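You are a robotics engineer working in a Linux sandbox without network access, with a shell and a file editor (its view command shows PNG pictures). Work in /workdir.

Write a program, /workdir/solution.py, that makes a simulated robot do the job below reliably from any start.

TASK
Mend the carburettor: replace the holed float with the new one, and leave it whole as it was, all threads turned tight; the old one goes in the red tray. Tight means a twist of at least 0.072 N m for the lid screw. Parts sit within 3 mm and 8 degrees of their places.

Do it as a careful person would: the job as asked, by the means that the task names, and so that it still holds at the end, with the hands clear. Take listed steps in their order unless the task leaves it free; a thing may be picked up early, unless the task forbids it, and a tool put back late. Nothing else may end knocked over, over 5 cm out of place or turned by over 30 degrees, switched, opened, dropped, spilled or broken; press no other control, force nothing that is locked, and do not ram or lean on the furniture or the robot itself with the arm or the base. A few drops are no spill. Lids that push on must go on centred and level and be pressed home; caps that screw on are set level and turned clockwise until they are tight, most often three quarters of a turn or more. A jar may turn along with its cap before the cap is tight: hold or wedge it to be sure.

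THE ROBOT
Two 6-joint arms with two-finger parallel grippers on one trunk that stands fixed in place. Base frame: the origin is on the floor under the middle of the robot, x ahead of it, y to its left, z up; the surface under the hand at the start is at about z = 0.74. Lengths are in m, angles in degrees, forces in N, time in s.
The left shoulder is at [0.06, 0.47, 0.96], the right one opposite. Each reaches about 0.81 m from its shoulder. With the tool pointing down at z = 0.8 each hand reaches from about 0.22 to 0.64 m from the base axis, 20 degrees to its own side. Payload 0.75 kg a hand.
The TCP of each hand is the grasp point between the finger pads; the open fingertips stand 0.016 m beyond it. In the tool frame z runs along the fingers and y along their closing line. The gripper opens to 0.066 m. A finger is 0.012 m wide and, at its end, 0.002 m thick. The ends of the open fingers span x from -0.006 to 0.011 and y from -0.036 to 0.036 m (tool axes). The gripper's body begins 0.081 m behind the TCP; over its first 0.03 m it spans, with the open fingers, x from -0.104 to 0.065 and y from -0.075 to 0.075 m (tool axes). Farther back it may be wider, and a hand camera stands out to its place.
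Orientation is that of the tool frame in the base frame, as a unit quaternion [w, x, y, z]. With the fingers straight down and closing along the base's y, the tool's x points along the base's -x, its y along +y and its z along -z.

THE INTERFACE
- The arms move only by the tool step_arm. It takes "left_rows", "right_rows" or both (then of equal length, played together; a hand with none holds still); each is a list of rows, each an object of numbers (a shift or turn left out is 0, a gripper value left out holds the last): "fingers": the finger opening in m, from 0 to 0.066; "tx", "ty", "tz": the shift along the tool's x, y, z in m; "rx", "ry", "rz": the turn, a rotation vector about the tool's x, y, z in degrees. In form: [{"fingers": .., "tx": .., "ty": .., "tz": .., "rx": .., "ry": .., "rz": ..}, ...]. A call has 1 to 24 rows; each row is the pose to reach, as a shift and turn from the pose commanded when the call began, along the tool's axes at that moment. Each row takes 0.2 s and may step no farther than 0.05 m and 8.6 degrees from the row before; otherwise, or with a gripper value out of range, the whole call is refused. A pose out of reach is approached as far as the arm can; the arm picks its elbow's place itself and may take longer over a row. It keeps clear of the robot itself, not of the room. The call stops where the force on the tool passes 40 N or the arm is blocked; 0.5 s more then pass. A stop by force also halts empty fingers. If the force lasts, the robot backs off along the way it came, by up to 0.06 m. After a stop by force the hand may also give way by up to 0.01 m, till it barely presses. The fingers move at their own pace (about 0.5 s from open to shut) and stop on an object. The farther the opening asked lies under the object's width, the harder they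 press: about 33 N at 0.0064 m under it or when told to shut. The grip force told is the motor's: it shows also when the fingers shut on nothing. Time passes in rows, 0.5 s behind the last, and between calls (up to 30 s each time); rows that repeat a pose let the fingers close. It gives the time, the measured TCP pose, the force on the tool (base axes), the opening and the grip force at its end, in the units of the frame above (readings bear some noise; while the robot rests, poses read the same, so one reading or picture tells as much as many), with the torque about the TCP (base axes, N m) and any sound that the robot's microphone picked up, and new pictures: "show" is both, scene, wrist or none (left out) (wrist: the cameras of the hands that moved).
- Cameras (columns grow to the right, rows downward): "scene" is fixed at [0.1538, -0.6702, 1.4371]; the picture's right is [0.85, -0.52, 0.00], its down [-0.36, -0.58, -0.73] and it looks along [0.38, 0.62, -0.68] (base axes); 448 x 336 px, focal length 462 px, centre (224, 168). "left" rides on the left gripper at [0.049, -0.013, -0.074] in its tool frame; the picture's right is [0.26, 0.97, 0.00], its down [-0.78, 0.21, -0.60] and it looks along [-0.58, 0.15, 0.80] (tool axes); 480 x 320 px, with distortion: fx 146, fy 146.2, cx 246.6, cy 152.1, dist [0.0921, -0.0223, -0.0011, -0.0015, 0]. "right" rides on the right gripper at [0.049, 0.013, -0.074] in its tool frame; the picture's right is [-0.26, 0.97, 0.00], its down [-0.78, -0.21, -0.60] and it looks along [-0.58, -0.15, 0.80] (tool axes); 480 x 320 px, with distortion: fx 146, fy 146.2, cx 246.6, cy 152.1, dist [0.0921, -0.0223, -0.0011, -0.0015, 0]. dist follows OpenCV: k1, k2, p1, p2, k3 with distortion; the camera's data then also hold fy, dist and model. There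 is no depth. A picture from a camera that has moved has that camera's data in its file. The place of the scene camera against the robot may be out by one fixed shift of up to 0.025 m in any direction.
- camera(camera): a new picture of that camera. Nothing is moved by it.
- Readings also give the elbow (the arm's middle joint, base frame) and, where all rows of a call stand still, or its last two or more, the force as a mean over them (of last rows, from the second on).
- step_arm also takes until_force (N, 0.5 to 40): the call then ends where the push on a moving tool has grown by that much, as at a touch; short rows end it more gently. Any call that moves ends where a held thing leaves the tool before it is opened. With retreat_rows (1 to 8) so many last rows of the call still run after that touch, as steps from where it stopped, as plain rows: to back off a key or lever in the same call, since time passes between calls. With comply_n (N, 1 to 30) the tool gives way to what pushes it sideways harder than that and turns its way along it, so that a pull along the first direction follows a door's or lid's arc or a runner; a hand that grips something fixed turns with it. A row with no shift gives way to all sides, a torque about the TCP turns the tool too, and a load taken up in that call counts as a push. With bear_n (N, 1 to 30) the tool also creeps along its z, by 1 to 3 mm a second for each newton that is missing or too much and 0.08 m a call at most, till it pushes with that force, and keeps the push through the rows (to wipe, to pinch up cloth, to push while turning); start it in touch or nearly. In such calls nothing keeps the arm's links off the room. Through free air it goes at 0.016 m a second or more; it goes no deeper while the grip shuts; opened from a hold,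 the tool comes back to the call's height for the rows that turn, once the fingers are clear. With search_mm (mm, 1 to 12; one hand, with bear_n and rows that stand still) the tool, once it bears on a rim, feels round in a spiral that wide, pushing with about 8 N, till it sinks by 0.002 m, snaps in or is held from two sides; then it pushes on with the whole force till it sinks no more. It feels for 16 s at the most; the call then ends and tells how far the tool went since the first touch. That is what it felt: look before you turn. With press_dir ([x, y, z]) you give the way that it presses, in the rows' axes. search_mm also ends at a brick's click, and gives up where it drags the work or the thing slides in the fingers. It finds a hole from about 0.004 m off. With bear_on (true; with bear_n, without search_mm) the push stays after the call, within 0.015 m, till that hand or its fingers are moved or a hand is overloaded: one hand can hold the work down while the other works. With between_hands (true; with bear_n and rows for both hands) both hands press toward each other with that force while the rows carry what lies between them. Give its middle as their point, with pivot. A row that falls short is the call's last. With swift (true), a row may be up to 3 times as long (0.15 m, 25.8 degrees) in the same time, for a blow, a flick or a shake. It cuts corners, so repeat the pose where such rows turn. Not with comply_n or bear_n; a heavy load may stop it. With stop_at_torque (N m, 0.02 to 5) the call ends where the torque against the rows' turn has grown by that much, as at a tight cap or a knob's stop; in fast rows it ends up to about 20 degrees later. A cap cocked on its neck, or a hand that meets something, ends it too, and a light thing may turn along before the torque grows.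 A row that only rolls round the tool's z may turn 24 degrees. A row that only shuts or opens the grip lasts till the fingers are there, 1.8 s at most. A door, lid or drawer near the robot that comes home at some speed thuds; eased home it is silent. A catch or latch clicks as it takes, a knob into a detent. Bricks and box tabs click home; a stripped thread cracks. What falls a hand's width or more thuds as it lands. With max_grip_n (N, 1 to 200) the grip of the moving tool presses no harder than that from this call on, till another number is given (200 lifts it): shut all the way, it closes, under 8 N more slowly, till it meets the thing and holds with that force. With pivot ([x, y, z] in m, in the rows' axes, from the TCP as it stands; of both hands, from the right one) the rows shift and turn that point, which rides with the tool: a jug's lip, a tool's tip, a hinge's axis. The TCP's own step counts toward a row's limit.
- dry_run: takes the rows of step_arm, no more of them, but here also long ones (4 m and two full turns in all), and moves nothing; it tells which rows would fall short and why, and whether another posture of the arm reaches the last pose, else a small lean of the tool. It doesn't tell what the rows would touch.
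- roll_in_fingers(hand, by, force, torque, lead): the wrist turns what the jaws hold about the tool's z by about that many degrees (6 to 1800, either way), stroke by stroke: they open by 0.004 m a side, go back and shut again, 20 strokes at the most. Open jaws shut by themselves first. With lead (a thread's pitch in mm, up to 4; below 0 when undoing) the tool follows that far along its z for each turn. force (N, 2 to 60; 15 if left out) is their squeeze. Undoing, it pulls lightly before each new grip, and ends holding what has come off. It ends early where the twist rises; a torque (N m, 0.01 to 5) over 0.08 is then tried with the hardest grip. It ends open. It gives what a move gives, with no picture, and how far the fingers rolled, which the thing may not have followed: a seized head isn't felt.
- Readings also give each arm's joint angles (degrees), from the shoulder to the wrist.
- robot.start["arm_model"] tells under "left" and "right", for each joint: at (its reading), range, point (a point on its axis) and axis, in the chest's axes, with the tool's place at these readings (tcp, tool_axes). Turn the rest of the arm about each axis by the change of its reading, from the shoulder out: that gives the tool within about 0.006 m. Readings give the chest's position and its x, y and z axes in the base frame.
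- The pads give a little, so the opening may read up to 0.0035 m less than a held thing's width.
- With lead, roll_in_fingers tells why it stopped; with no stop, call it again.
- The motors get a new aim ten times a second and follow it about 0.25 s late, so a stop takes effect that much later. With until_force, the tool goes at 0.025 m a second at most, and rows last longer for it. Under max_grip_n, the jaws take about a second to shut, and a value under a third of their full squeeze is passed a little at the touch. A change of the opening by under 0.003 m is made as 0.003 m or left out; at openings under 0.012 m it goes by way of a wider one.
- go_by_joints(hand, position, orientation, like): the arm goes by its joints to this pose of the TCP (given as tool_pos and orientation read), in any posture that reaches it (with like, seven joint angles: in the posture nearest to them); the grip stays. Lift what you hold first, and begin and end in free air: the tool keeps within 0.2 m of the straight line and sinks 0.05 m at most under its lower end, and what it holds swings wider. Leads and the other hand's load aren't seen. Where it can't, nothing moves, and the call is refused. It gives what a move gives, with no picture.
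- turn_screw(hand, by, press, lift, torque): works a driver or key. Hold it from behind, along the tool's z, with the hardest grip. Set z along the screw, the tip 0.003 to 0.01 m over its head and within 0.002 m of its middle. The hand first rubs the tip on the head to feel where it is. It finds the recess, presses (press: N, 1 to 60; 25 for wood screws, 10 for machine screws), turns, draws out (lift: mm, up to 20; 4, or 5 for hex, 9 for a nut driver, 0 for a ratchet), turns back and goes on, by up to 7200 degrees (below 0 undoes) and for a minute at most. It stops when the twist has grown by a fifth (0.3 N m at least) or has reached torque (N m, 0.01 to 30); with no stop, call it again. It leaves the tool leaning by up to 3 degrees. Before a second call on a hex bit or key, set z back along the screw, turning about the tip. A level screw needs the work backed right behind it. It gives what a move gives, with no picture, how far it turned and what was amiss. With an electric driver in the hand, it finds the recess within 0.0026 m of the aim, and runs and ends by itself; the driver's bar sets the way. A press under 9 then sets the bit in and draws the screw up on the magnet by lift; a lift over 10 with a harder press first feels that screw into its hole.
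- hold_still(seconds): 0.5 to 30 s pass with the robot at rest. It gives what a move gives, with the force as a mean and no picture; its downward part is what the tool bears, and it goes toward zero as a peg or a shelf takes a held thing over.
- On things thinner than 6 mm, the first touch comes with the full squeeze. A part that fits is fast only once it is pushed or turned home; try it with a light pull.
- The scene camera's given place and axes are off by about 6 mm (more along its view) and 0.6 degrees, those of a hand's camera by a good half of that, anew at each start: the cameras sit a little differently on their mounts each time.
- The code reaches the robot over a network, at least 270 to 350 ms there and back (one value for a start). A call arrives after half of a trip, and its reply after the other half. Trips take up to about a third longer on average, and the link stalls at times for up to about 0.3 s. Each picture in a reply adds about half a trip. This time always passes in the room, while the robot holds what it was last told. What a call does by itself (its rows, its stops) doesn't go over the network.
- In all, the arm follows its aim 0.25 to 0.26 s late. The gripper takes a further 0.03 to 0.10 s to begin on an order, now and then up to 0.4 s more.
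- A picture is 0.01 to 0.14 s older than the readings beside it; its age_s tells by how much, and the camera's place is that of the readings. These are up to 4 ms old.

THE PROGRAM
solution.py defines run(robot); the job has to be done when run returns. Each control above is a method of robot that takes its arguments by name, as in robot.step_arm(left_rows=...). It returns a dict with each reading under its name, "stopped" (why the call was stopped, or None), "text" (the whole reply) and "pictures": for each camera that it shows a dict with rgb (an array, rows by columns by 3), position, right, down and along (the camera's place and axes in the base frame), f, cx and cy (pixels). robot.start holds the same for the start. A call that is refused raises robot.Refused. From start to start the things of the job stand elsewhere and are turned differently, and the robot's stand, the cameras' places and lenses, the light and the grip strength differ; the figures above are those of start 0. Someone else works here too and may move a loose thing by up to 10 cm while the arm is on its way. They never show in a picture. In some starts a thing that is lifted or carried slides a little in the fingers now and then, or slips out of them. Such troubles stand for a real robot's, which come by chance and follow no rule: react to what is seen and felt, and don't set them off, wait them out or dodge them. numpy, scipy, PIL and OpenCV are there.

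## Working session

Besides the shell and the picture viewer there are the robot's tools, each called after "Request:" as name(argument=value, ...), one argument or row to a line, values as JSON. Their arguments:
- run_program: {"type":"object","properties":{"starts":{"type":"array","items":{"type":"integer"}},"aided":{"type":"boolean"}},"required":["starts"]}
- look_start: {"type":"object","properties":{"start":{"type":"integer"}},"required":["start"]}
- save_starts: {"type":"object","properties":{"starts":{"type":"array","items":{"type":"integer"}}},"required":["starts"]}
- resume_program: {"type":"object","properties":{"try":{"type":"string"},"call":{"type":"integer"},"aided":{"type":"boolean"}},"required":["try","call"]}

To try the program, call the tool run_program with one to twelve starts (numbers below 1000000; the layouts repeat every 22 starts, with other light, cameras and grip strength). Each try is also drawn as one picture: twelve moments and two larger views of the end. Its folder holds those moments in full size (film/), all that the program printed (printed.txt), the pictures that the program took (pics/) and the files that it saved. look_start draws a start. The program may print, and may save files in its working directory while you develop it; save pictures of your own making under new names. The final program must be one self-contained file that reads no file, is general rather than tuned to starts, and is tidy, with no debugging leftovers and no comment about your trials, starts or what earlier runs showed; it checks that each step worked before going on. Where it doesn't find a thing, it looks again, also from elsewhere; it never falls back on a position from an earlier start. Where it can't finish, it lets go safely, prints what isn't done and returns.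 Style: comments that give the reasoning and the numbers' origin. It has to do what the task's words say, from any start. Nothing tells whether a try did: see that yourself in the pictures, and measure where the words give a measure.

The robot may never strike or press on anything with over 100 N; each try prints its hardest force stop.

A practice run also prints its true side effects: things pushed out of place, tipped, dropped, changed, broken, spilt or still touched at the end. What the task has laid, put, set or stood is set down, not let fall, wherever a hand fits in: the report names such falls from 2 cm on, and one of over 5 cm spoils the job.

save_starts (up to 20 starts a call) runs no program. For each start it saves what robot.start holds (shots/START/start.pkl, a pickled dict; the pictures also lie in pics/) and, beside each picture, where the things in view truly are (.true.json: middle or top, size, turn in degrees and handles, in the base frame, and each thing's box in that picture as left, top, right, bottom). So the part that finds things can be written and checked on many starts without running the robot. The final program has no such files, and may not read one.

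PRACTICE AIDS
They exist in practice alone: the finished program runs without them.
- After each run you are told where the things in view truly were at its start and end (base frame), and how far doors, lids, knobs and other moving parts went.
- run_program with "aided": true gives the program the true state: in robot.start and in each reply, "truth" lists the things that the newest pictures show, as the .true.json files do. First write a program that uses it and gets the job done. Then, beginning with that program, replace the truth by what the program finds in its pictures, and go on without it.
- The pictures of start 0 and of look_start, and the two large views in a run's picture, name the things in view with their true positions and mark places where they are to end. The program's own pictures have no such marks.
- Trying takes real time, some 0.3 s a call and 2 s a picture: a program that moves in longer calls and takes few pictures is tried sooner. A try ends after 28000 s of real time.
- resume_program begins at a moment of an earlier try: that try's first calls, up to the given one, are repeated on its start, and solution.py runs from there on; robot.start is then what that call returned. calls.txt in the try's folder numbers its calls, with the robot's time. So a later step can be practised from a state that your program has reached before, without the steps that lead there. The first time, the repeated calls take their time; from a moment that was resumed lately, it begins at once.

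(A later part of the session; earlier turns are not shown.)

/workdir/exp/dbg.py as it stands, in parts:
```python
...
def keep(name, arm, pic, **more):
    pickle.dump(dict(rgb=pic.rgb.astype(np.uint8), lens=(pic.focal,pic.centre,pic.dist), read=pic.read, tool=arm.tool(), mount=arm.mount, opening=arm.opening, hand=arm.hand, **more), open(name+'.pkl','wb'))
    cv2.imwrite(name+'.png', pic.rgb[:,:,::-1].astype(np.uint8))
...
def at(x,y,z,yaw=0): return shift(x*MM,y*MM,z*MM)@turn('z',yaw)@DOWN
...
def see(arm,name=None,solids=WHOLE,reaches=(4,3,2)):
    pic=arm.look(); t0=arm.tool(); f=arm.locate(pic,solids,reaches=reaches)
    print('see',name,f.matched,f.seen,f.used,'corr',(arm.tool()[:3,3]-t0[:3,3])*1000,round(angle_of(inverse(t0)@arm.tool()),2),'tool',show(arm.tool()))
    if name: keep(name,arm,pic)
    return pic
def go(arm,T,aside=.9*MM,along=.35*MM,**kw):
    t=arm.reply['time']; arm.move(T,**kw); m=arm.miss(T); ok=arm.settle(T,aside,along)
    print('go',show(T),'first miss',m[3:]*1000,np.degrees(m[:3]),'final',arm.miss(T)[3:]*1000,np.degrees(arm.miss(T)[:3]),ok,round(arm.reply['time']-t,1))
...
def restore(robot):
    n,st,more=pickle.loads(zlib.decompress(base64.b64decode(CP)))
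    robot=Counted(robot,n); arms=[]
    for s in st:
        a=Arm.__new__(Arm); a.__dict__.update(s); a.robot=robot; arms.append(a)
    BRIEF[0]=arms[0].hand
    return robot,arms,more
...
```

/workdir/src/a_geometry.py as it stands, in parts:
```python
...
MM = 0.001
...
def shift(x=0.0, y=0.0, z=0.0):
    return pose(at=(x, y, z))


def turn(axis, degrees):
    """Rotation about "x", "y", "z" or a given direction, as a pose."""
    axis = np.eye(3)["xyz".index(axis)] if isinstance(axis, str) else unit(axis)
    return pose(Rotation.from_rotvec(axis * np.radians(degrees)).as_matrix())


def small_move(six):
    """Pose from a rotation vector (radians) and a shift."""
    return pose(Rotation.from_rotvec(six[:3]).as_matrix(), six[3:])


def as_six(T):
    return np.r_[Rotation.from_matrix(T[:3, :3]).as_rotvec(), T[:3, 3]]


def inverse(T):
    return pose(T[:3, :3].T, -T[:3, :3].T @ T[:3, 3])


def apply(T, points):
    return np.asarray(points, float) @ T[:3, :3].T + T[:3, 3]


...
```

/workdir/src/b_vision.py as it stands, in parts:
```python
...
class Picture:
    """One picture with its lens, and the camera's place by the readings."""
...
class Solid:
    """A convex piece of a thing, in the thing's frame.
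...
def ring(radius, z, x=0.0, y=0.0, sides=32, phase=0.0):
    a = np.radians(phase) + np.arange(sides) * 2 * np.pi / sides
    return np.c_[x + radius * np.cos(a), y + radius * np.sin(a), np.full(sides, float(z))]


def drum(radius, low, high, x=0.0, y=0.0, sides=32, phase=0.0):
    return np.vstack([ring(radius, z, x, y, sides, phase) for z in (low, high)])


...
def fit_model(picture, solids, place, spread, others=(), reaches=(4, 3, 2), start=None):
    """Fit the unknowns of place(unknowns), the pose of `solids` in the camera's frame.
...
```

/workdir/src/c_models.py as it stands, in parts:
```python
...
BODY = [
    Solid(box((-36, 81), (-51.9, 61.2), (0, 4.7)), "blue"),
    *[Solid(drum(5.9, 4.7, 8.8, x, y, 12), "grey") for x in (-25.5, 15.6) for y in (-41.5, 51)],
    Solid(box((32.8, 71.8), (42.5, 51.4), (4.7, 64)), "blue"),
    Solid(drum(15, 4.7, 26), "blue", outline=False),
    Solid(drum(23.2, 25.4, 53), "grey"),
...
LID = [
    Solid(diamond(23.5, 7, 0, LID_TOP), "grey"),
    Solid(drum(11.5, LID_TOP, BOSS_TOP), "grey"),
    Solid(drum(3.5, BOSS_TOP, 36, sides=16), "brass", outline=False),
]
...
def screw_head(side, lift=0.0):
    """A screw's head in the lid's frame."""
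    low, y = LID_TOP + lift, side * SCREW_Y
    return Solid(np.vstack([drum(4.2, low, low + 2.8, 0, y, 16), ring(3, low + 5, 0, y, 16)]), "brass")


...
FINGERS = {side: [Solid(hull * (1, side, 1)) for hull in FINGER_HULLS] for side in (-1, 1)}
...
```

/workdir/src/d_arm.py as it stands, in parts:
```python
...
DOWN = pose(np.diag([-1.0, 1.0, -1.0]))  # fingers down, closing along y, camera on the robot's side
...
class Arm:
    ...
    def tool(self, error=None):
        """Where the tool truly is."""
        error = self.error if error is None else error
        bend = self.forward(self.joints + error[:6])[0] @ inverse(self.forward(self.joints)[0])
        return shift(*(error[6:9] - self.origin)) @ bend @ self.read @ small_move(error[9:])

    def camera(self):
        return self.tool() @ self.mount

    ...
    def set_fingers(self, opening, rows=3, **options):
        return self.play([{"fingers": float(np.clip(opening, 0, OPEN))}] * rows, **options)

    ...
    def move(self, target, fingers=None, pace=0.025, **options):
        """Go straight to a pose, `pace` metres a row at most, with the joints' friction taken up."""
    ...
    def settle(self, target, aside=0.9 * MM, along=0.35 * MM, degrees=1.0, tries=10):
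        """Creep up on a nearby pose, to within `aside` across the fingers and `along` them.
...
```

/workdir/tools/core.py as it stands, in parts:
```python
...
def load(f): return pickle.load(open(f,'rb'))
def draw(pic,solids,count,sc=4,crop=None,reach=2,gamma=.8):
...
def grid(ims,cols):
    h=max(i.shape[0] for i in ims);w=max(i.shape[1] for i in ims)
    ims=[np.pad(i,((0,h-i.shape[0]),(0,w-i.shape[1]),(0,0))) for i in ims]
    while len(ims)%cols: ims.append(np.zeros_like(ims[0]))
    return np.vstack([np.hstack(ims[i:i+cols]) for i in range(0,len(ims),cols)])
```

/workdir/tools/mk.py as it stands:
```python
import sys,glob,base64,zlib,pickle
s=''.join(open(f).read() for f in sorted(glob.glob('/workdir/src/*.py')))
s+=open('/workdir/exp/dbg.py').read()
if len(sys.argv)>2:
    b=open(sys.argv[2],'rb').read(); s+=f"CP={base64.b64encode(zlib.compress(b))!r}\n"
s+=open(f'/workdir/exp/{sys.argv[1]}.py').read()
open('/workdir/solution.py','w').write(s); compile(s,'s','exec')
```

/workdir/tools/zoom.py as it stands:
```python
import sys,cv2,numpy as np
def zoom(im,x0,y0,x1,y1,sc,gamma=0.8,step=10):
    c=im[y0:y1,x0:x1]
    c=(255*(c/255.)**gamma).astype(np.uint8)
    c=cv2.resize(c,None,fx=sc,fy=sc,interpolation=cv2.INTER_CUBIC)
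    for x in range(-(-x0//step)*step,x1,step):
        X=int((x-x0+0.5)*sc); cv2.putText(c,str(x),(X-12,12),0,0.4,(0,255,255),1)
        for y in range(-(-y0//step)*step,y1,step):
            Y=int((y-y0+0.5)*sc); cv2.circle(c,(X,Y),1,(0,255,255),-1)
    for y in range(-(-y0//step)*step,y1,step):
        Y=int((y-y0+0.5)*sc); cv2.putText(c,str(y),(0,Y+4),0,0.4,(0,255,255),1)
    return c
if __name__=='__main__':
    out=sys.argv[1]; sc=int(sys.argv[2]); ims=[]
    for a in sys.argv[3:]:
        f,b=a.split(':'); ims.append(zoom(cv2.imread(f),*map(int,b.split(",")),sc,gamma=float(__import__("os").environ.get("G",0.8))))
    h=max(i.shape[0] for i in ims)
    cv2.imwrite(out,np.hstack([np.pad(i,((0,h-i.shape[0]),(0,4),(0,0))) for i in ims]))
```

```bash
cd /workdir && python - <<'E'
import pickle,numpy as np,cv2
np.set_printoptions(precision=3,suppress=True,linewidth=200)
D=pickle.load(open('runs/022_start0/D.pkl','rb'))
for j in range(5):
    d=[x for x in D if x[0]==f'j{j}']
    c=np.cumsum([x[1][j] for x in d]); g=np.cumsum([x[2][j] for x in d]); t=np.array([x[3][j] for x in d])
    k=np.polyfit(c-g,t,1); print('joint',j,'kp Nm/deg',k,'resid',np.std(t-np.polyval(k,c-g)))
    print(' step',np.array([x[2][j] for x in d]).round(2)); print(' lead',(c-g).round(2)); print(' tau',t.round(2))
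    print(' others',np.abs(np.array([x[2] for x in d])).max(0))
E
```

```text
joint 0 kp Nm/deg [ 0.689 -0.08 ] resid 0.22484538209172045
 step [-0.    0.    0.   -0.01  0.01 -0.01  0.18  0.02  0.18  0.17  0.13  0.13  0.12  0.15 -0.03  0.    0.    0.02  0.   -0.03 -0.08 -0.39  0.   -0.08 -0.08  0.   -0.2  -0.07 -0.02  0.    0.02  0.04 -0.06
  0.03  0.14  0.14  0.17  0.    0.09  0.19  0.1   0.08]
 lead [ 0.12  0.24  0.36  0.49  0.6   0.73  0.67  0.77  0.71  0.66  0.65  0.64  0.64  0.61  0.52  0.4   0.28  0.13  0.01 -0.07 -0.11  0.16  0.04 -0.   -0.04 -0.16 -0.08 -0.13  0.01  0.13  0.23  0.31  0.49
  0.58  0.57  0.55  0.5   0.62  0.65  0.58  0.6   0.64]
 tau [-0.28  0.27  0.06  0.3   0.65 -0.05  0.18  0.47  0.57 -0.29  0.67  0.19  0.48  0.5   0.35 -0.16  0.24  0.08  0.11 -0.42 -0.1  -0.15 -0.23 -0.   -0.21 -0.   -0.36 -0.    0.08 -0.02  0.    0.17  0.75
  0.52  0.47  0.39  0.31  0.06  0.68  0.29  0.31  0.25]
 others [0.391 0.125 0.282 0.352 0.377 0.257]
joint 1 kp Nm/deg [ 0.549 -0.122] resid 0.43603510033354603
 step [ 0.02  0.05  0.12  0.01  0.55  0.01  0.02  0.06  0.36  0.    0.25  0.15  0.11  0.23  0.19  0.02  0.02 -0.01 -0.04  0.05  0.08 -0.09 -0.01 -0.14 -0.1  -0.1  -0.2  -0.22 -0.01  0.02  0.04 -0.03 -0.03
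  0.    0.04 -0.08  0.   -0.01 -0.    0.26  0.4   0.07]
 lead [ 0.14  0.26  0.29  0.45  0.06  0.2   0.35  0.45  0.25  0.41  0.32  0.32  0.37  0.3  -0.05 -0.23 -0.41 -0.55 -0.67 -0.89 -1.12 -1.2  -1.34 -1.36 -1.42 -1.48 -1.44 -1.38 -1.21 -1.07 -0.95 -0.76 -0.57
 -0.42 -0.29 -0.05  0.1   0.28  0.44  0.34  0.1   0.19]
 tau [-0.2  -0.21 -0.28  0.71 -1.09  0.04  0.38 -0.12 -0.35  0.11 -0.53 -0.06  0.02 -0.37 -0.09 -0.82 -0.72 -1.16 -0.87 -0.21 -0.36 -1.07 -0.96 -0.83 -1.14 -0.65 -0.77 -1.39 -0.85 -0.33 -0.12 -0.97 -0.03
 -0.15  1.02  0.06  0.03  0.02  1.03  0.44  0.04  0.36]
 others [0.068 0.549 0.171 0.126 0.539 0.284]
joint 2 kp Nm/deg [ 2.736 -0.781] resid 0.9811312511124589
 step [ 0.04 -0.03  0.19 -0.07  0.02  0.18  0.47 -0.07  0.21  0.17 -0.13  0.62  0.    0.21  0.   -0.22  0.09  0.09 -0.11  0.   -0.35 -0.02 -0.09 -0.12 -0.26 -0.37  0.04 -0.08 -0.25 -0.04  0.09  0.15 -0.01
 -0.1   0.22  0.19  0.11  0.75  0.01 -0.1   0.14  0.65]
 lead [ 0.12  0.3   0.28  0.51  0.65  0.63  0.32  0.55  0.51  0.5   0.79  0.34  0.5   0.45  0.29  0.34  0.1  -0.15 -0.21 -0.37 -0.18 -0.32 -0.39 -0.43 -0.33 -0.12 -0.32 -0.41  0.    0.2   0.27  0.28  0.46
  0.72  0.66  0.64  0.69  0.1   0.26  0.52  0.54  0.06]
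 tau [-0.89  0.27  1.13 -0.4   0.59  1.07  1.44  0.2   1.2   1.23  0.28  1.53 -0.21  1.03  0.4  -1.18 -2.31 -1.98 -0.97 -1.83 -2.41 -0.6  -2.05 -2.03 -2.41 -2.48 -1.18 -2.35 -1.84  0.38  1.65  0.76 -0.02
 -0.07  1.46  0.67  1.38  1.52 -1.71  0.4   1.56  1.57]
 others [0.052 0.198 0.748 0.121 0.676 0.183]
joint 3 kp Nm/deg [0.238 0.064] resid 0.10292063781294636
 step [-0.    0.    0.12  0.12 -0.    0.    0.    0.    0.25  0.    0.    0.    0.36 -0.    0.    0.    0.    0.    0.   -0.24 -0.    0.   -0.    0.   -0.    0.    0.   -0.74  0.    0.25  0.11  0.    0.
  0.    0.25  0.    0.    0.    0.25  0.    0.    0.  ]
 lead [ 0.07  0.14  0.09  0.04  0.11  0.18  0.25  0.32  0.14  0.21  0.28  0.35  0.06  0.13  0.06 -0.01 -0.08 -0.15 -0.22 -0.05 -0.12 -0.19 -0.26 -0.33 -0.4  -0.47 -0.54  0.13  0.2   0.02 -0.02  0.05  0.12
  0.19  0.01  0.08  0.15  0.22  0.04  0.11  0.18  0.25]
 tau [ 0.16  0.24  0.08  0.06 -0.04  0.23  0.24  0.14  0.09  0.27  0.18  0.15  0.14  0.13  0.19  0.03 -0.07  0.   -0.02 -0.13  0.02 -0.   -0.09  0.07 -0.15  0.16 -0.01  0.04 -0.12 -0.11  0.01  0.12 -0.02
 -0.03  0.18  0.18  0.01  0.26  0.2   0.03  0.02  0.17]
 others [0.044 0.094 0.137 0.744 0.172 0.165]
joint 4 kp Nm/deg [ 1.458 -0.52 ] resid 0.3904473947098774
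 step [ 0.    0.01  0.37  0.    0.    0.    0.   -0.01  0.    0.36  0.   -0.02  0.    0.    0.    0.    0.    0.    0.    0.31  0.    0.05  0.   -0.7  -0.34  0.17 -0.16  0.    0.    0.    0.   -0.01  0.
  0.    0.32  0.15 -0.01  0.    0.    0.04  0.12  0.  ]
 lead [ 0.07  0.13 -0.18 -0.11 -0.04  0.03  0.1   0.19  0.26 -0.03  0.04  0.13  0.2   0.27  0.2   0.13  0.06 -0.01 -0.08 -0.46 -0.53 -0.65 -0.72 -0.09  0.18 -0.07  0.03 -0.04  0.03  0.1   0.17  0.25  0.32
  0.39  0.14  0.06  0.14  0.21  0.28  0.32  0.27  0.34]
 tau [-0.56 -0.55 -0.99 -1.   -1.01 -0.88 -1.04 -0.03 -0.24 -1.43 -1.22 -0.15 -0.06 -0.17 -0.12 -0.21 -0.15 -0.15 -0.06 -1.02 -0.96 -1.57 -1.57  0.11 -0.21  0.04 -0.76 -0.88 -0.92 -0.84 -0.72  0.04 -0.18
 -0.33 -0.15 -0.15 -0.04  0.64  0.26 -0.02  0.28  0.11]
 others [0.095 0.154 0.272 0.241 0.703 0.261]
```

```bash
cd /workdir && cat > exp/e19.py <<'E'
def line(robot,A,pic=None):
    r=robot.camera(camera=A.hand)
    if pic: keep(pic,A,Picture(r['pictures'][A.hand]))
    out=[];c=None;n=0
    for t in r['truth']:
        if 'lid' in t['name'] and 'centre' in t:
            p=((np.array(t['centre'])-A.origin)*1000).round(0)
            out.append(f"{t['name'][-5:]} {p} y{t['yaw']} t{t['tilt']} f{round(t['foot_top_z'][0]*1000-740)}")
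            if 'chamber' in t['name']: c=p
            else: n+=1
    print('  ',(apply(A.tool(),[2*MM,0,12*MM])*1000).round(1),A.force,A.reply.get('sound') or '',' | '.join(out))
    return c,n
def run(robot):
    robot,(A,B),_=restore(robot)
    L=lambda z,x=0,y=0,yaw=90: at(x,y,z,yaw)@shift(x=-2*MM)
    A.move(L(130,-151,-17),fingers=.04); see(A,None,BODY); A.move(L(60,-151,-17)); see(A,None,BODY); go(A,L(32,-151,-17))
    A.set_fingers(0,2,max_grip_n=200); line(robot,A)
    A.move(L(60,-151,-17)); A.move(L(135,-151,-17)); A.move(L(135)); see(A,None,BODY); A.move(L(120)); see(A,None,BODY)
    for k,(x,y) in enumerate([(0,0),(0,1),(0,-1),(1,0),(-1,0),(0,2),(0,-2),(2,0),(-2,0),(1.5,1.5),(0,3),(3,0)]):
        print('OFFSET',x,y)
        A.move(L(104,x,y)); see(A,None,BODY); t=A.reply['time']; ok=A.settle(L(100,x,y),.6*MM,.8*MM,tries=25); print(ok,round(A.reply['time']-t)); line(robot,A)
        A.set_fingers(.030,2); c,n=line(robot,A,f'r{k}'); A.move(L(112)); see(A,f'd{k}'); c,n=line(robot,A)
        if n<2: return
        A.move(L(98)); A.settle(L(92.5),.7*MM,.8*MM,tries=20); A.set_fingers(0,2); line(robot,A); A.move(L(105),pace=.004); c,n=line(robot,A)
        if n<2: return
E
python tools/mk.py e19 runs/017_start0/cp_down.pkl
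```

```text
(no output)
```

Request:
resume_program(
  try="017_start0",
  call=276,
  aided=true,
)

```text
start 0: the program ran to its end; ended at 703 s after 162 calls; force stops 0; side effects: none; picture: runs/023_start0/film.png
truly, at the start (base frame, m): new float middle [0.333, -0.094, 0.766], turned -22.0 degrees; float chamber lid middle [0.433, -0.14, 0.821], turned -90.0 degrees; lid screw middle [0.433, -0.171, 0.806], turned -90.0 degrees; red tray top [0.479, 0.005, 0.744], turned -81.0 degrees; red tray middle [0.479, 0.005, 0.751], turned 99.0 degrees; cross screwdriver middle [0.312, -0.281, 0.755], turned 67.0 degrees; screw block middle [0.494, -0.257, 0.746], turned -110.0 degrees; carburettor leaflet middle [0.652, -0.156, 0.873], turned -89.0 degrees; finned head middle [0.348, -0.5, 0.755], turned -90.0 degrees; new barrel middle [0.506, -0.515, 0.778], turned -90.0 degrees
truly, at the end (base frame, m): new float middle [0.333, -0.094, 0.766], turned -22.0 degrees; float chamber lid middle [0.433, -0.139, 0.821], turned -148.0 degrees; lid screw middle [0.339, -0.189, 0.743], turned -124.0 degrees; red tray top [0.479, 0.005, 0.744], turned -81.0 degrees; screw block middle [0.494, -0.257, 0.746], turned -110.0 degrees; red tray middle [0.479, 0.005, 0.751], turned 99.0 degrees; carburettor leaflet middle [0.652, -0.156, 0.873], turned -89.0 degrees; cross screwdriver middle [0.312, -0.281, 0.755], turned 67.0 degrees; new barrel middle [0.506, -0.515, 0.778], turned -90.0 degrees

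see None 135 167 True corr [-0.15  0.24 -0.25] 0.04 tool [ -1.7   2.3 102.5] rot [ 0.3  0.4 90.2]
True 5
   [-0.5 -0.2 88.5] [1.5 1.3 0.5]  r lid [-1. -1. 89.] y-89.0 t2 f67 | screw [-2. 30. 74.] y149.0 t2 f66 | screw [-94. -49.   3.] y-124.0 t77 f-4
   [-0.8 -0.  88.6] [1.73 1.7  0.98]  r lid [ 0.  0. 81.] y-88.0 t0 f60 | screw [ 0. 31. 70.] y157.0 t0 f63 | screw [-94. -49.   3.] y-124.0 t77 f-4
see d4 164 192 True corr [0.09 0.08 0.29] 0.11 tool [ -0.6   1.6 111.5] rot [ 0.2  0.3 89.5]
   [-0.6 -0.4 99.5] [-0.8  0.2 -3.8]  r lid [ 0.  0. 81.] y-88.0 t0 f60 | screw [ 0. 31. 70.] y157.0 t0 f63 | screw [-94. -49.   3.] y-124.0 t77 f-4
   [ 0.3 -0.5 80.8] [ 3.93  3.11 -0.63]  r lid [ 0.  0. 82.] y-90.0 t0 f61 | screw [ 0. 31. 70.] y157.0 t0 f63 | screw [-94. -49.   3.] y-124.0 t77 f-4
   [-1.  -0.8 92.3] [ 0.2  0.3 -4.2]  r lid [-1.  0. 93.] y-90.0 t1 f72 | screw [ 0. 31. 78.] y157.0 t1 f71 | screw [-94. -49.   3.] y-124.0 t77 f-4
OFFSET 0 2
see None 151 174 True corr [-0.45 -0.01 -0.32] 0.08 tool [ -1.5   5.9 106.3] rot [ 0.2 -0.1 90.2]
True 9
   [-0.3  2.2 88. ] [ 4.5  3.4 -1.2]  r lid [ 0.  3. 89.] y-89.0 t1 f68 | screw [ 0. 33. 74.] y153.0 t1 f67 | screw [-94. -49.   3.] y-124.0 t77 f-4
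   [-0.5  1.9 88. ] [ 2.09  1.29 -0.65]  r lid [ 0.  0. 81.] y-91.0 t0 f60 | screw [ 0. 31. 70.] y127.0 t0 f63 | screw [-94. -49.   3.] y-124.0 t77 f-4
see d5 167 192 True corr [ 0.12 -0.18 -0.13] 0.08 tool [ -1.    2.3 111.2] rot [ 0.1  0.1 89.9]
   [-1.1  0.3 99.2] [-0.5  1.  -3.1]  r lid [ 0.  0. 81.] y-91.0 t0 f60 | screw [ 0. 31. 70.] y127.0 t0 f63 | screw [-94. -49.   3.] y-124.0 t77 f-4
   [-0.  -0.4 79.8] [4.48 4.06 3.89]  r lid [ 0.  0. 81.] y-91.0 t0 f60 | screw [ 0. 31. 70.] y127.0 t0 f63 | screw [-94. -49.   3.] y-124.0 t77 f-4
   [-2.1  0.  89.8] [ 0.2 -0.4 -4.2]  r lid [-2.  0. 91.] y-91.0 t4 f67 | screw [ 0. 30. 74.] y134.0 t4 f66 | screw [-94. -49.   3.] y-124.0 t77 f-4
OFFSET 0 -2
see None 130 164 True corr [-0.16  0.16  0.04] 0.07 tool [ -1.4   1.2 102.2] rot [ 0.1  0.5 89.9]
True 5
   [-0.2 -2.1 87.7] [-1.9 -1.7 -3.2]  r lid [ 0. -2. 89.] y-91.0 t4 f65 | screw [ 0. 28. 73.] y134.0 t8 f65 | screw [-94. -49.   3.] y-124.0 t77 f-4
   [-0.1 -2.  88.5] [-1.89 -1.38 -2.76]  r lid [ 0.  1. 81.] y-148.0 t0 f60 | screw [-94. -49.   3.] y-124.0 t77 f-4
see d6 127 197 True corr [ 0.08 -0.28 -0.11] 0.12 tool [  0.1   2.  114.7] rot [-0.  -0.2 90.3]
   [  0.1   0.1 102.6] [ 1.4 -1.5 -3.1]  r lid [ 0.  1. 81.] y-148.0 t0 f60 | screw [-94. -49.   3.] y-124.0 t77 f-4
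```

```bash
cd /workdir && grep -v "^see" runs/023_start0/printed.txt | cut -c1-200
```

```text
go [-151.  -15.   32.] rot [ 0.  0. 90.] first miss [0.55 0.7  1.09] [-0.05  0.14 -0.16] final [-0.07  0.26  0.01] [ 0.12 -0.02  0.23] True 4.7
   [-150.7  -17.    20.1] [ 0.36  0.86 -0.54]  r lid [-151.  -17.   21.] y-90.0 t0 f0 | screw [-151.   15.    8.] y177.0 t0 f0 | screw [-151.  -48.    8.] y-100.0 t0 f0
OFFSET 0 0
True 8
   [-0.4  0.3 88.4] [-2.3 -1.2 -1.6]  r lid [ 0.  1. 89.] y-90.0 t0 f68 | screw [ 0. 32. 74.] y174.0 t0 f67 | screw [  1. -30.  75.] y-100.0 t0 f67
   [ 0.3  0.9 88.4] [ 0.3   0.62 -0.54]  r lid [ 0.  0. 81.] y-91.0 t0 f60 | screw [ 0. 31. 70.] y-170.0 t0 f63 | screw [  0. -31.  70.] y-80.0 t0 f63
   [ 0.5 -1.8 98.6] [-1.1  0.4 -4.3]  r lid [ 0.  0. 81.] y-91.0 t0 f60 | screw [ 0. 31. 70.] y-170.0 t0 f63 | screw [  0. -31.  70.] y-80.0 t0 f63
   [ 0.4  0.7 81. ] [-1.61 -1.01 -0.28]  r lid [ 0.  0. 81.] y-90.0 t0 f60 | screw [ 0. 31. 70.] y-170.0 t0 f63 | screw [  0. -31.  70.] y-80.0 t0 f63
   [ 0.5  0.8 93.2] [ 3.2  1.9 -4.5]  r lid [ 1.  0. 93.] y-91.0 t0 f72 | screw [ 1. 31. 79.] y-170.0 t0 f71 | screw [  1. -31.  78.] y-80.0 t0 f71
OFFSET 0 1
True 3
   [-0.5  1.2 88.5] [0.6 0.5 0.5]  r lid [ 0.  0. 89.] y-91.0 t0 f68 | screw [ 0. 32. 74.] y-170.0 t0 f67 | screw [ -1. -30.  74.] y-80.0 t0 f67
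   [ 0.1  0.4 88.8] [-0.92 -1.29  0.57]  r lid [ 0.  0. 81.] y-89.0 t0 f60 | screw [ 0. 31. 70.] y-171.0 t0 f63 | screw [  0. -31.  70.] y-69.0 t0 f63
   [ 0.4  0.4 98.4] [ 1.1  0.2 -3.4]  r lid [ 0.  0. 81.] y-89.0 t0 f60 | screw [ 0. 31. 70.] y-171.0 t0 f63 | screw [  0. -31.  70.] y-69.0 t0 f63
   [ 0.2 -0.3 79.6] [-0.52 -0.95  2.57]  r lid [ 0.  0. 81.] y-89.0 t0 f60 | screw [ 0. 31. 70.] y-171.0 t0 f63 | screw [  0. -31.  70.] y-69.0 t0 f63
   [-1.1 -1.7 88.4] [-1.   0.5 -4.6]  r lid [-2. -2. 90.] y-89.0 t4 f67 | screw [-1. 31. 78.] y-171.0 t4 f70 | screw [  0. -31.  74.] y-68.0 t4 f66
OFFSET 0 -1
True 6
   [-0.2 -1.  88.4] [-1.5 -1.8  1.5]  r lid [ 0. -1. 89.] y-89.0 t4 f65 | screw [ 0. 32. 77.] y-171.0 t4 f70 | screw [  0. -31.  73.] y-68.0 t4 f65
   [-0.5 -0.6 88.1] [-2.11 -1.76  1.31]  r lid [ 0.  0. 81.] y-90.0 t0 f60 | screw [ 0. 31. 70.] y150.0 t0 f63 | screw [  0. -31.  70.] y-48.0 t0 f63
   [-1.1 -1.4 98.7] [ 0.5 -0.9 -3.8]  r lid [ 0.  0. 81.] y-90.0 t0 f60 | screw [ 0. 31. 70.] y150.0 t0 f63 | screw [  0. -31.  70.] y-48.0 t0 f63
   [-0.2  0.5 80.7] [ 3.43  2.99 -0.85]  r lid [ 0.  0. 81.] y-90.0 t0 f60 | screw [ 0. 31. 70.] y150.0 t0 f63 | screw [  0. -31.  70.] y-48.0 t0 f63
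   [-0.3 -0.3 91.9] [-0.5 -0.4 -3.7]  r lid [-1. -1. 92.] y-90.0 t4 f68 | screw [ 0. 32. 80.] y150.0 t4 f72 | screw [  1. -30.  76.] y-47.0 t4 f68
OFFSET 1 0
True 12
   [ 0.8 -0.6 88.1] [-3.  -2.1 -0.9]  r lid [ 0. -1. 88.] y-90.0 t2 f66 | screw [ 0. 31. 75.] y149.0 t2 f67 | screw [ -4. -31.  74.] y-54.0 t2 f66
   [ 0.7 -0.8 88.2] [-3.02 -2.51 -1.63]  r lid [ 0.  0. 81.] y-89.0 t0 f60 | screw [ 0. 31. 70.] y149.0 t0 f63 | screw [-94. -49.   4.] y-124.0 t76 f-3
   [  1.7   2.5 102.7] [-0.3 -0.8 -4.2]  r lid [ 0.  0. 81.] y-89.0 t0 f60 | screw [ 0. 31. 70.] y149.0 t0 f63 | screw [-94. -49.   3.] y-124.0 t77 f-4
   [ 0.1  0.4 80.6] [3.35 2.78 2.85]  r lid [ 0.  0. 81.] y-89.0 t0 f60 | screw [ 0. 31. 70.] y149.0 t0 f63 | screw [-94. -49.   3.] y-124.0 t77 f-4
   [-0.3 -0.5 90. ] [ 1.2 -0.3 -4.1]  r lid [-1. -1. 91.] y-89.0 t2 f68 | screw [ 0. 30. 75.] y149.0 t2 f67 | screw [-94. -49.   3.] y-124.0 t77 f-4
OFFSET -1 0
True 5
   [-0.5 -0.2 88.5] [1.5 1.3 0.5]  r lid [-1. -1. 89.] y-89.0 t2 f67 | screw [-2. 30. 74.] y149.0 t2 f66 | screw [-94. -49.   3.] y-124.0 t77 f-4
   [-0.8 -0.  88.6] [1.73 1.7  0.98]  r lid [ 0.  0. 81.] y-88.0 t0 f60 | screw [ 0. 31. 70.] y157.0 t0 f63 | screw [-94. -49.   3.] y-124.0 t77 f-4
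   [-0.6 -0.4 99.5] [-0.8  0.2 -3.8]  r lid [ 0.  0. 81.] y-88.0 t0 f60 | screw [ 0. 31. 70.] y157.0 t0 f63 | screw [-94. -49.   3.] y-124.0 t77 f-4
   [ 0.3 -0.5 80.8] [ 3.93  3.11 -0.63]  r lid [ 0.  0. 82.] y-90.0 t0 f61 | screw [ 0. 31. 70.] y157.0 t0 f63 | screw [-94. -49.   3.] y-124.0 t77 f-4
   [-1.  -0.8 92.3] [ 0.2  0.3 -4.2]  r lid [-1.  0. 93.] y-90.0 t1 f72 | screw [ 0. 31. 78.] y157.0 t1 f71 | screw [-94. -49.   3.] y-124.0 t77 f-4
OFFSET 0 2
True 9
   [-0.3  2.2 88. ] [ 4.5  3.4 -1.2]  r lid [ 0.  3. 89.] y-89.0 t1 f68 | screw [ 0. 33. 74.] y153.0 t1 f67 | screw [-94. -49.   3.] y-124.0 t77 f-4
   [-0.5  1.9 88. ] [ 2.09  1.29 -0.65]  r lid [ 0.  0. 81.] y-91.0 t0 f60 | screw [ 0. 31. 70.] y127.0 t0 f63 | screw [-94. -49.   3.] y-124.0 t77 f-4
   [-1.1  0.3 99.2] [-0.5  1.  -3.1]  r lid [ 0.  0. 81.] y-91.0 t0 f60 | screw [ 0. 31. 70.] y127.0 t0 f63 | screw [-94. -49.   3.] y-124.0 t77 f-4
   [-0.  -0.4 79.8] [4.48 4.06 3.89]  r lid [ 0.  0. 81.] y-91.0 t0 f60 | screw [ 0. 31. 70.] y127.0 t0 f63 | screw [-94. -49.   3.] y-124.0 t77 f-4
   [-2.1  0.  89.8] [ 0.2 -0.4 -4.2]  r lid [-2.  0. 91.] y-91.0 t4 f67 | screw [ 0. 30. 74.] y134.0 t4 f66 | screw [-94. -49.   3.] y-124.0 t77 f-4
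OFFSET 0 -2
True 5
   [-0.2 -2.1 87.7] [-1.9 -1.7 -3.2]  r lid [ 0. -2. 89.] y-91.0 t4 f65 | screw [ 0. 28. 73.] y134.0 t8 f65 | screw [-94. -49.   3.] y-124.0 t77 f-4
   [-0.1 -2.  88.5] [-1.89 -1.38 -2.76]  r lid [ 0.  1. 81.] y-148.0 t0 f60 | screw [-94. -49.   3.] y-124.0 t77 f-4
   [  0.1   0.1 102.6] [ 1.4 -1.5 -3.1]  r lid [ 0.  1. 81.] y-148.0 t0 f60 | screw [-94. -49.   3.] y-124.0 t77 f-4
```

```bash
cd /workdir && python tools/zoom.py view/z.png 5 runs/019_start0/c4.png:200,80,290,170 runs/019_start0/c2.png:200,80,290,170 runs/017_start0/n7.png:200,80,290,170 runs/019_start0/b3.png:195,70,285,160 runs/019_start0/d4.png:195,55,285,180 runs/019_start0/d8.png:195,55,285,180 runs/019_start0/d9.png:195,45,285,170 runs/019_start0/b5.png:180,10,320,150
```

```text
(no output)
```

View /workdir/view/z.png

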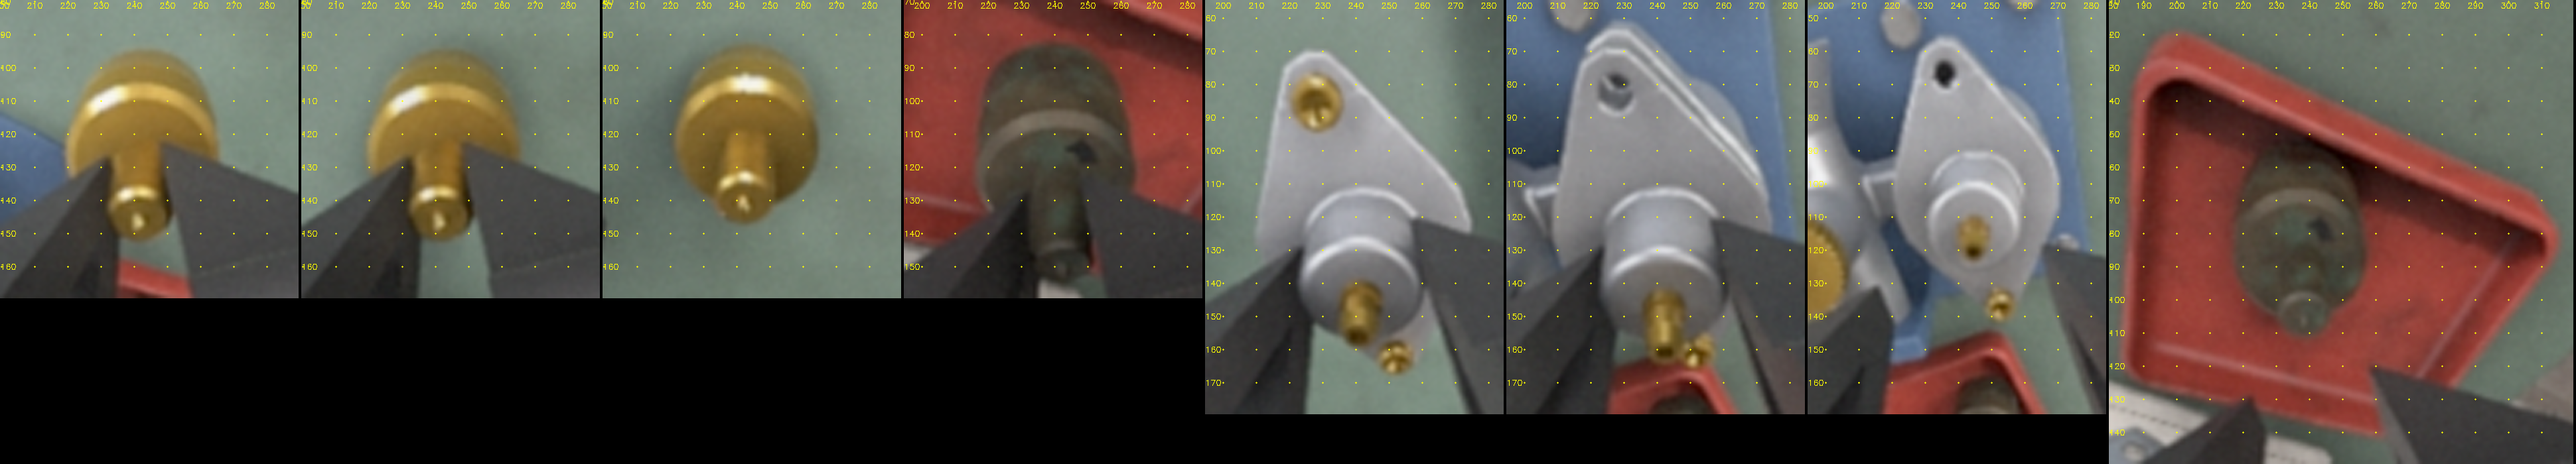

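```bash
cd /workdir && cat >> tools/core.py <<'E'
def picof(f):
    d=load(f); p=Picture.__new__(Picture); p.rgb=d['rgb'].astype(np.float32); p.focal,p.centre,p.dist=d['lens']; p.size=np.array(p.rgb.shape[1::-1]); p.read=d['read']
    d['fingers']=[(s,inverse(d['mount'])@shift(y=side*d['opening']/2)) for side,ss in FINGERS.items() for s in ss]
    d['cam']=d['tool']@d['mount']
    return p,d
E
cat > tools/t1.py <<'E'
from core import *
def FL(r=17,h=27,c=1.5): return [Solid(np.vstack([ring(r-c,0),drum(r,c,h-c),ring(r-c,h)]),'brass'),Solid(drum(5.2,h,47,sides=16),'brass')]
R='/workdir/runs/'
for r,h in ((17,24),(17,26),(17,28),(17,30),(16.5,26),(17.5,26)):
  out=[]
  for n in 'n0 n1 n2 n3 n4 n6 n7 n8'.split():
    p,d=picof(R+f'017_start0/{n}.pkl'); C=inverse(d['cam'])
    f=fit_model(p,FL(r,h),lambda v:C@shift(-.1+v[0],.046+v[1],v[2]),[.03,.03,.002],d['fingers'])
    out.append(f'{(f.values*1000).round(1)}{f.matched}/{f.seen}')
  print(r,h,*out)
ims=[]
for n in 'n0 n2 n4 n7'.split():
    p,d=picof(R+f'017_start0/{n}.pkl'); C=inverse(d['cam']); S=FL(17,26)
    f=fit_model(p,S,lambda v:C@shift(-.1+v[0],.046+v[1],v[2]),[.03,.03,.002],d['fingers'])
    ims.append(draw(p,[(s,C@shift(*(f.values+(-.1,.046,0)))) for s in S]+d['fingers'],2,6,(210,70,280,170)))
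for n in 'c4 c6 c3'.split():
    p,d=picof(R+f'019_start0/{n}.pkl'); M=inverse(d['mount']); S=FL(17,26)
    H=lambda v:M@shift(.002,0,.009)@shift(v[0],v[1],v[2])@small_move(np.r_[v[3],v[4],0,0,0,0])@DOWN@shift(z=-.040)
    oth=d['fingers']+[(s,inverse(d['cam'])) for s in BODY]
    f=fit_model(p,S,H,[.002,.0004,.002,.005,.05],oth); print(n,f.values[:3]*1000,np.degrees(f.values[3:]),f.matched,f.seen, apply(d['cam']@H(f.values),[0,0,.0265])*1000)
    ims.append(draw(p,[(s,H(f.values)) for s in S]+oth,2,6,(210,70,280,170)))
for n in '019_start0/d2 019_start0/d3 019_start0/d4 019_start0/d6 019_start0/d7 019_start0/d8 021_start0/z1_98 021_start0/z2_98 021_start0/z2_94'.split():
    p,d=picof(R+f'{n}.pkl'); M=inverse(d['mount']); S=LID+[screw_head(-1),screw_head(1)]
    H=lambda v:M@shift(.002,0,.011)@shift(v[0],v[1],v[2])@small_move(np.r_[v[3],v[4],v[5],0,0,0])@DOWN@turn('z',-90)@shift(z=-.017)
    oth=d['fingers']+[(s,inverse(d['cam'])) for s in BODY]
    f=fit_model(p,S,H,[.002,.0004,.002,.005,.07,.05],oth); W=d['cam']@H(f.values); print(n,f.values[:3]*1000,np.degrees(f.values[3:]),f.matched,f.seen, apply(W,[0,0,.017])*1000,np.degrees(as_six(W)[:3]))
    ims.append(draw(p,[(s,H(f.values)) for s in S]+oth,5,5,(200,55,285,175)))
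cv2.imwrite('/workdir/view/z.png',grid(ims,4)[:1800])
E
cd tools && python t1.py
```

```text
17 24 [-0.7  0.6  0. ]25/31 [-1.   0.2 -0.6]32/38 [-0.8  0.   1.6]38/43 [-0.3 -0.1  1.5]41/42 [-0.1  0.1  0.8]37/41 [-0.6 -0.9  2.1]37/42 [-0.4 -0.7  1.9]45/49 [-0.1  0.7 -0.1]31/33
17 26 [-0.6  0.3 -0.9]28/32 [-0.8  0.1 -1.9]30/38 [-0.7 -0.1  0.5]41/43 [-0.3 -0.2  0.2]41/44 [ 0.2  0.  -0.7]38/42 [-0.4 -0.6  0.6]38/40 [-0.4 -0.6  0.3]42/49 [-0.1  0.7 -1.4]32/33
17 28 [-0.5 -0.  -1.7]25/32 [-1.   0.3 -3.4]31/39 [-0.8 -0.  -1.5]37/43 [-0.2 -0.1 -1.7]38/44 [ 0.3 -0.1 -1.3]30/40 [-0.3 -0.  -1.6]34/41 [-0.3 -0.2 -2.1]39/48 [-0.1  0.2 -2.2]30/34
17 30 [-0.4 -0.6 -2.1]23/32 [-1.   0.2 -3.2]18/39 [-0.7  0.2 -2.4]39/44 [-0.   0.1 -3.1]41/43 [ 0.2  0.1 -0.4]26/41 [-0.3 -0.  -1.7]28/42 [-0.2  0.  -2.8]37/49 [ 0.   0.5 -2.1]24/34
16.5 26 [-0.6  0.4  0.3]27/31 [-0.2 -0.  -0.2]32/38 [-0.7 -0.8  2.5]41/43 [-0.9 -0.7  2.5]41/42 [-1.   0.4  1.4]38/41 [-0.8 -1.6  2.5]40/42 [-0.7 -1.7  2.8]44/48 [-0.4  0.2  0.5]32/33
17.5 26 [-0.6  0.5 -2.4]24/32 [-1.5  0.4 -3.4]28/39 [-0.9  0.8 -2. ]37/42 [ 0.5  0.5 -2.4]37/43 [ 1.2  0.  -1.6]33/41 [-0.1  0.5 -1.6]32/41 [-0.1  0.5 -2.3]38/49 [ 0.1  1.  -3. ]31/34
c4 [-0.158  0.105 -0.666] [-0.079  0.39 ] 29 31 [-100.773   46.032  115.108]
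c6 [ 0.503  0.058 -0.178] [-0.028 -0.336] 27 28 [ 0.517  1.059 97.593]
c3 [-0.249  0.114 -0.741] [-0.067  0.595] 26 31 [-98.729  47.362  59.946]
019_start0/d2 [-0.62  -0.274 -1.118] [ 0.047  0.132 -0.106] 65 74 [-151.362  -17.41    21.025] [-0.212  0.082  0.171]
019_start0/d3 [-1.078 -0.282 -1.537] [0.033 2.163 0.166] 68 74 [-151.379  -15.332   50.967] [-2.338 -0.086 -0.021]
019_start0/d4 [-1.058 -0.295 -1.403] [0.048 2.193 0.209] 68 74 [-151.383  -16.645  125.809] [-2.159 -0.07  -0.338]
019_start0/d6 [-0.606 -0.053 -2.506] [0.017 2.392 0.956] 40 46 [  0.481   0.698 111.072] [-2.358  0.061 -1.038]
019_start0/d7 [-0.951  0.073 -1.105] [0.003 3.657 0.27 ] 35 43 [ 0.04   0.859 95.321] [-3.808 -0.121 -0.699]
019_start0/d8 [ 1.081  0.028 -1.369] [-0.002  3.3    0.365] 21 47 [ 0.233  1.293 84.784] [-2.971 -0.229 -0.561]
021_start0/z1_98 [-0.448 -0.01   0.149] [ 0.002  4.98  -0.514] 32 41 [ 1.273  2.416 88.334] [-5.139 -0.277  0.546]
021_start0/z2_98 [-1.205 -0.037 -1.363] [ 0.006 -2.547  0.461] 34 47 [-0.155 -0.886 88.062] [ 2.157 -0.211 -0.495]
021_start0/z2_94 [-1.827  0.042 -1.008] [-0.004 -0.043  0.331] 28 44 [ 0.214  0.218 85.624] [ 0.117 -0.24  -0.489]
```

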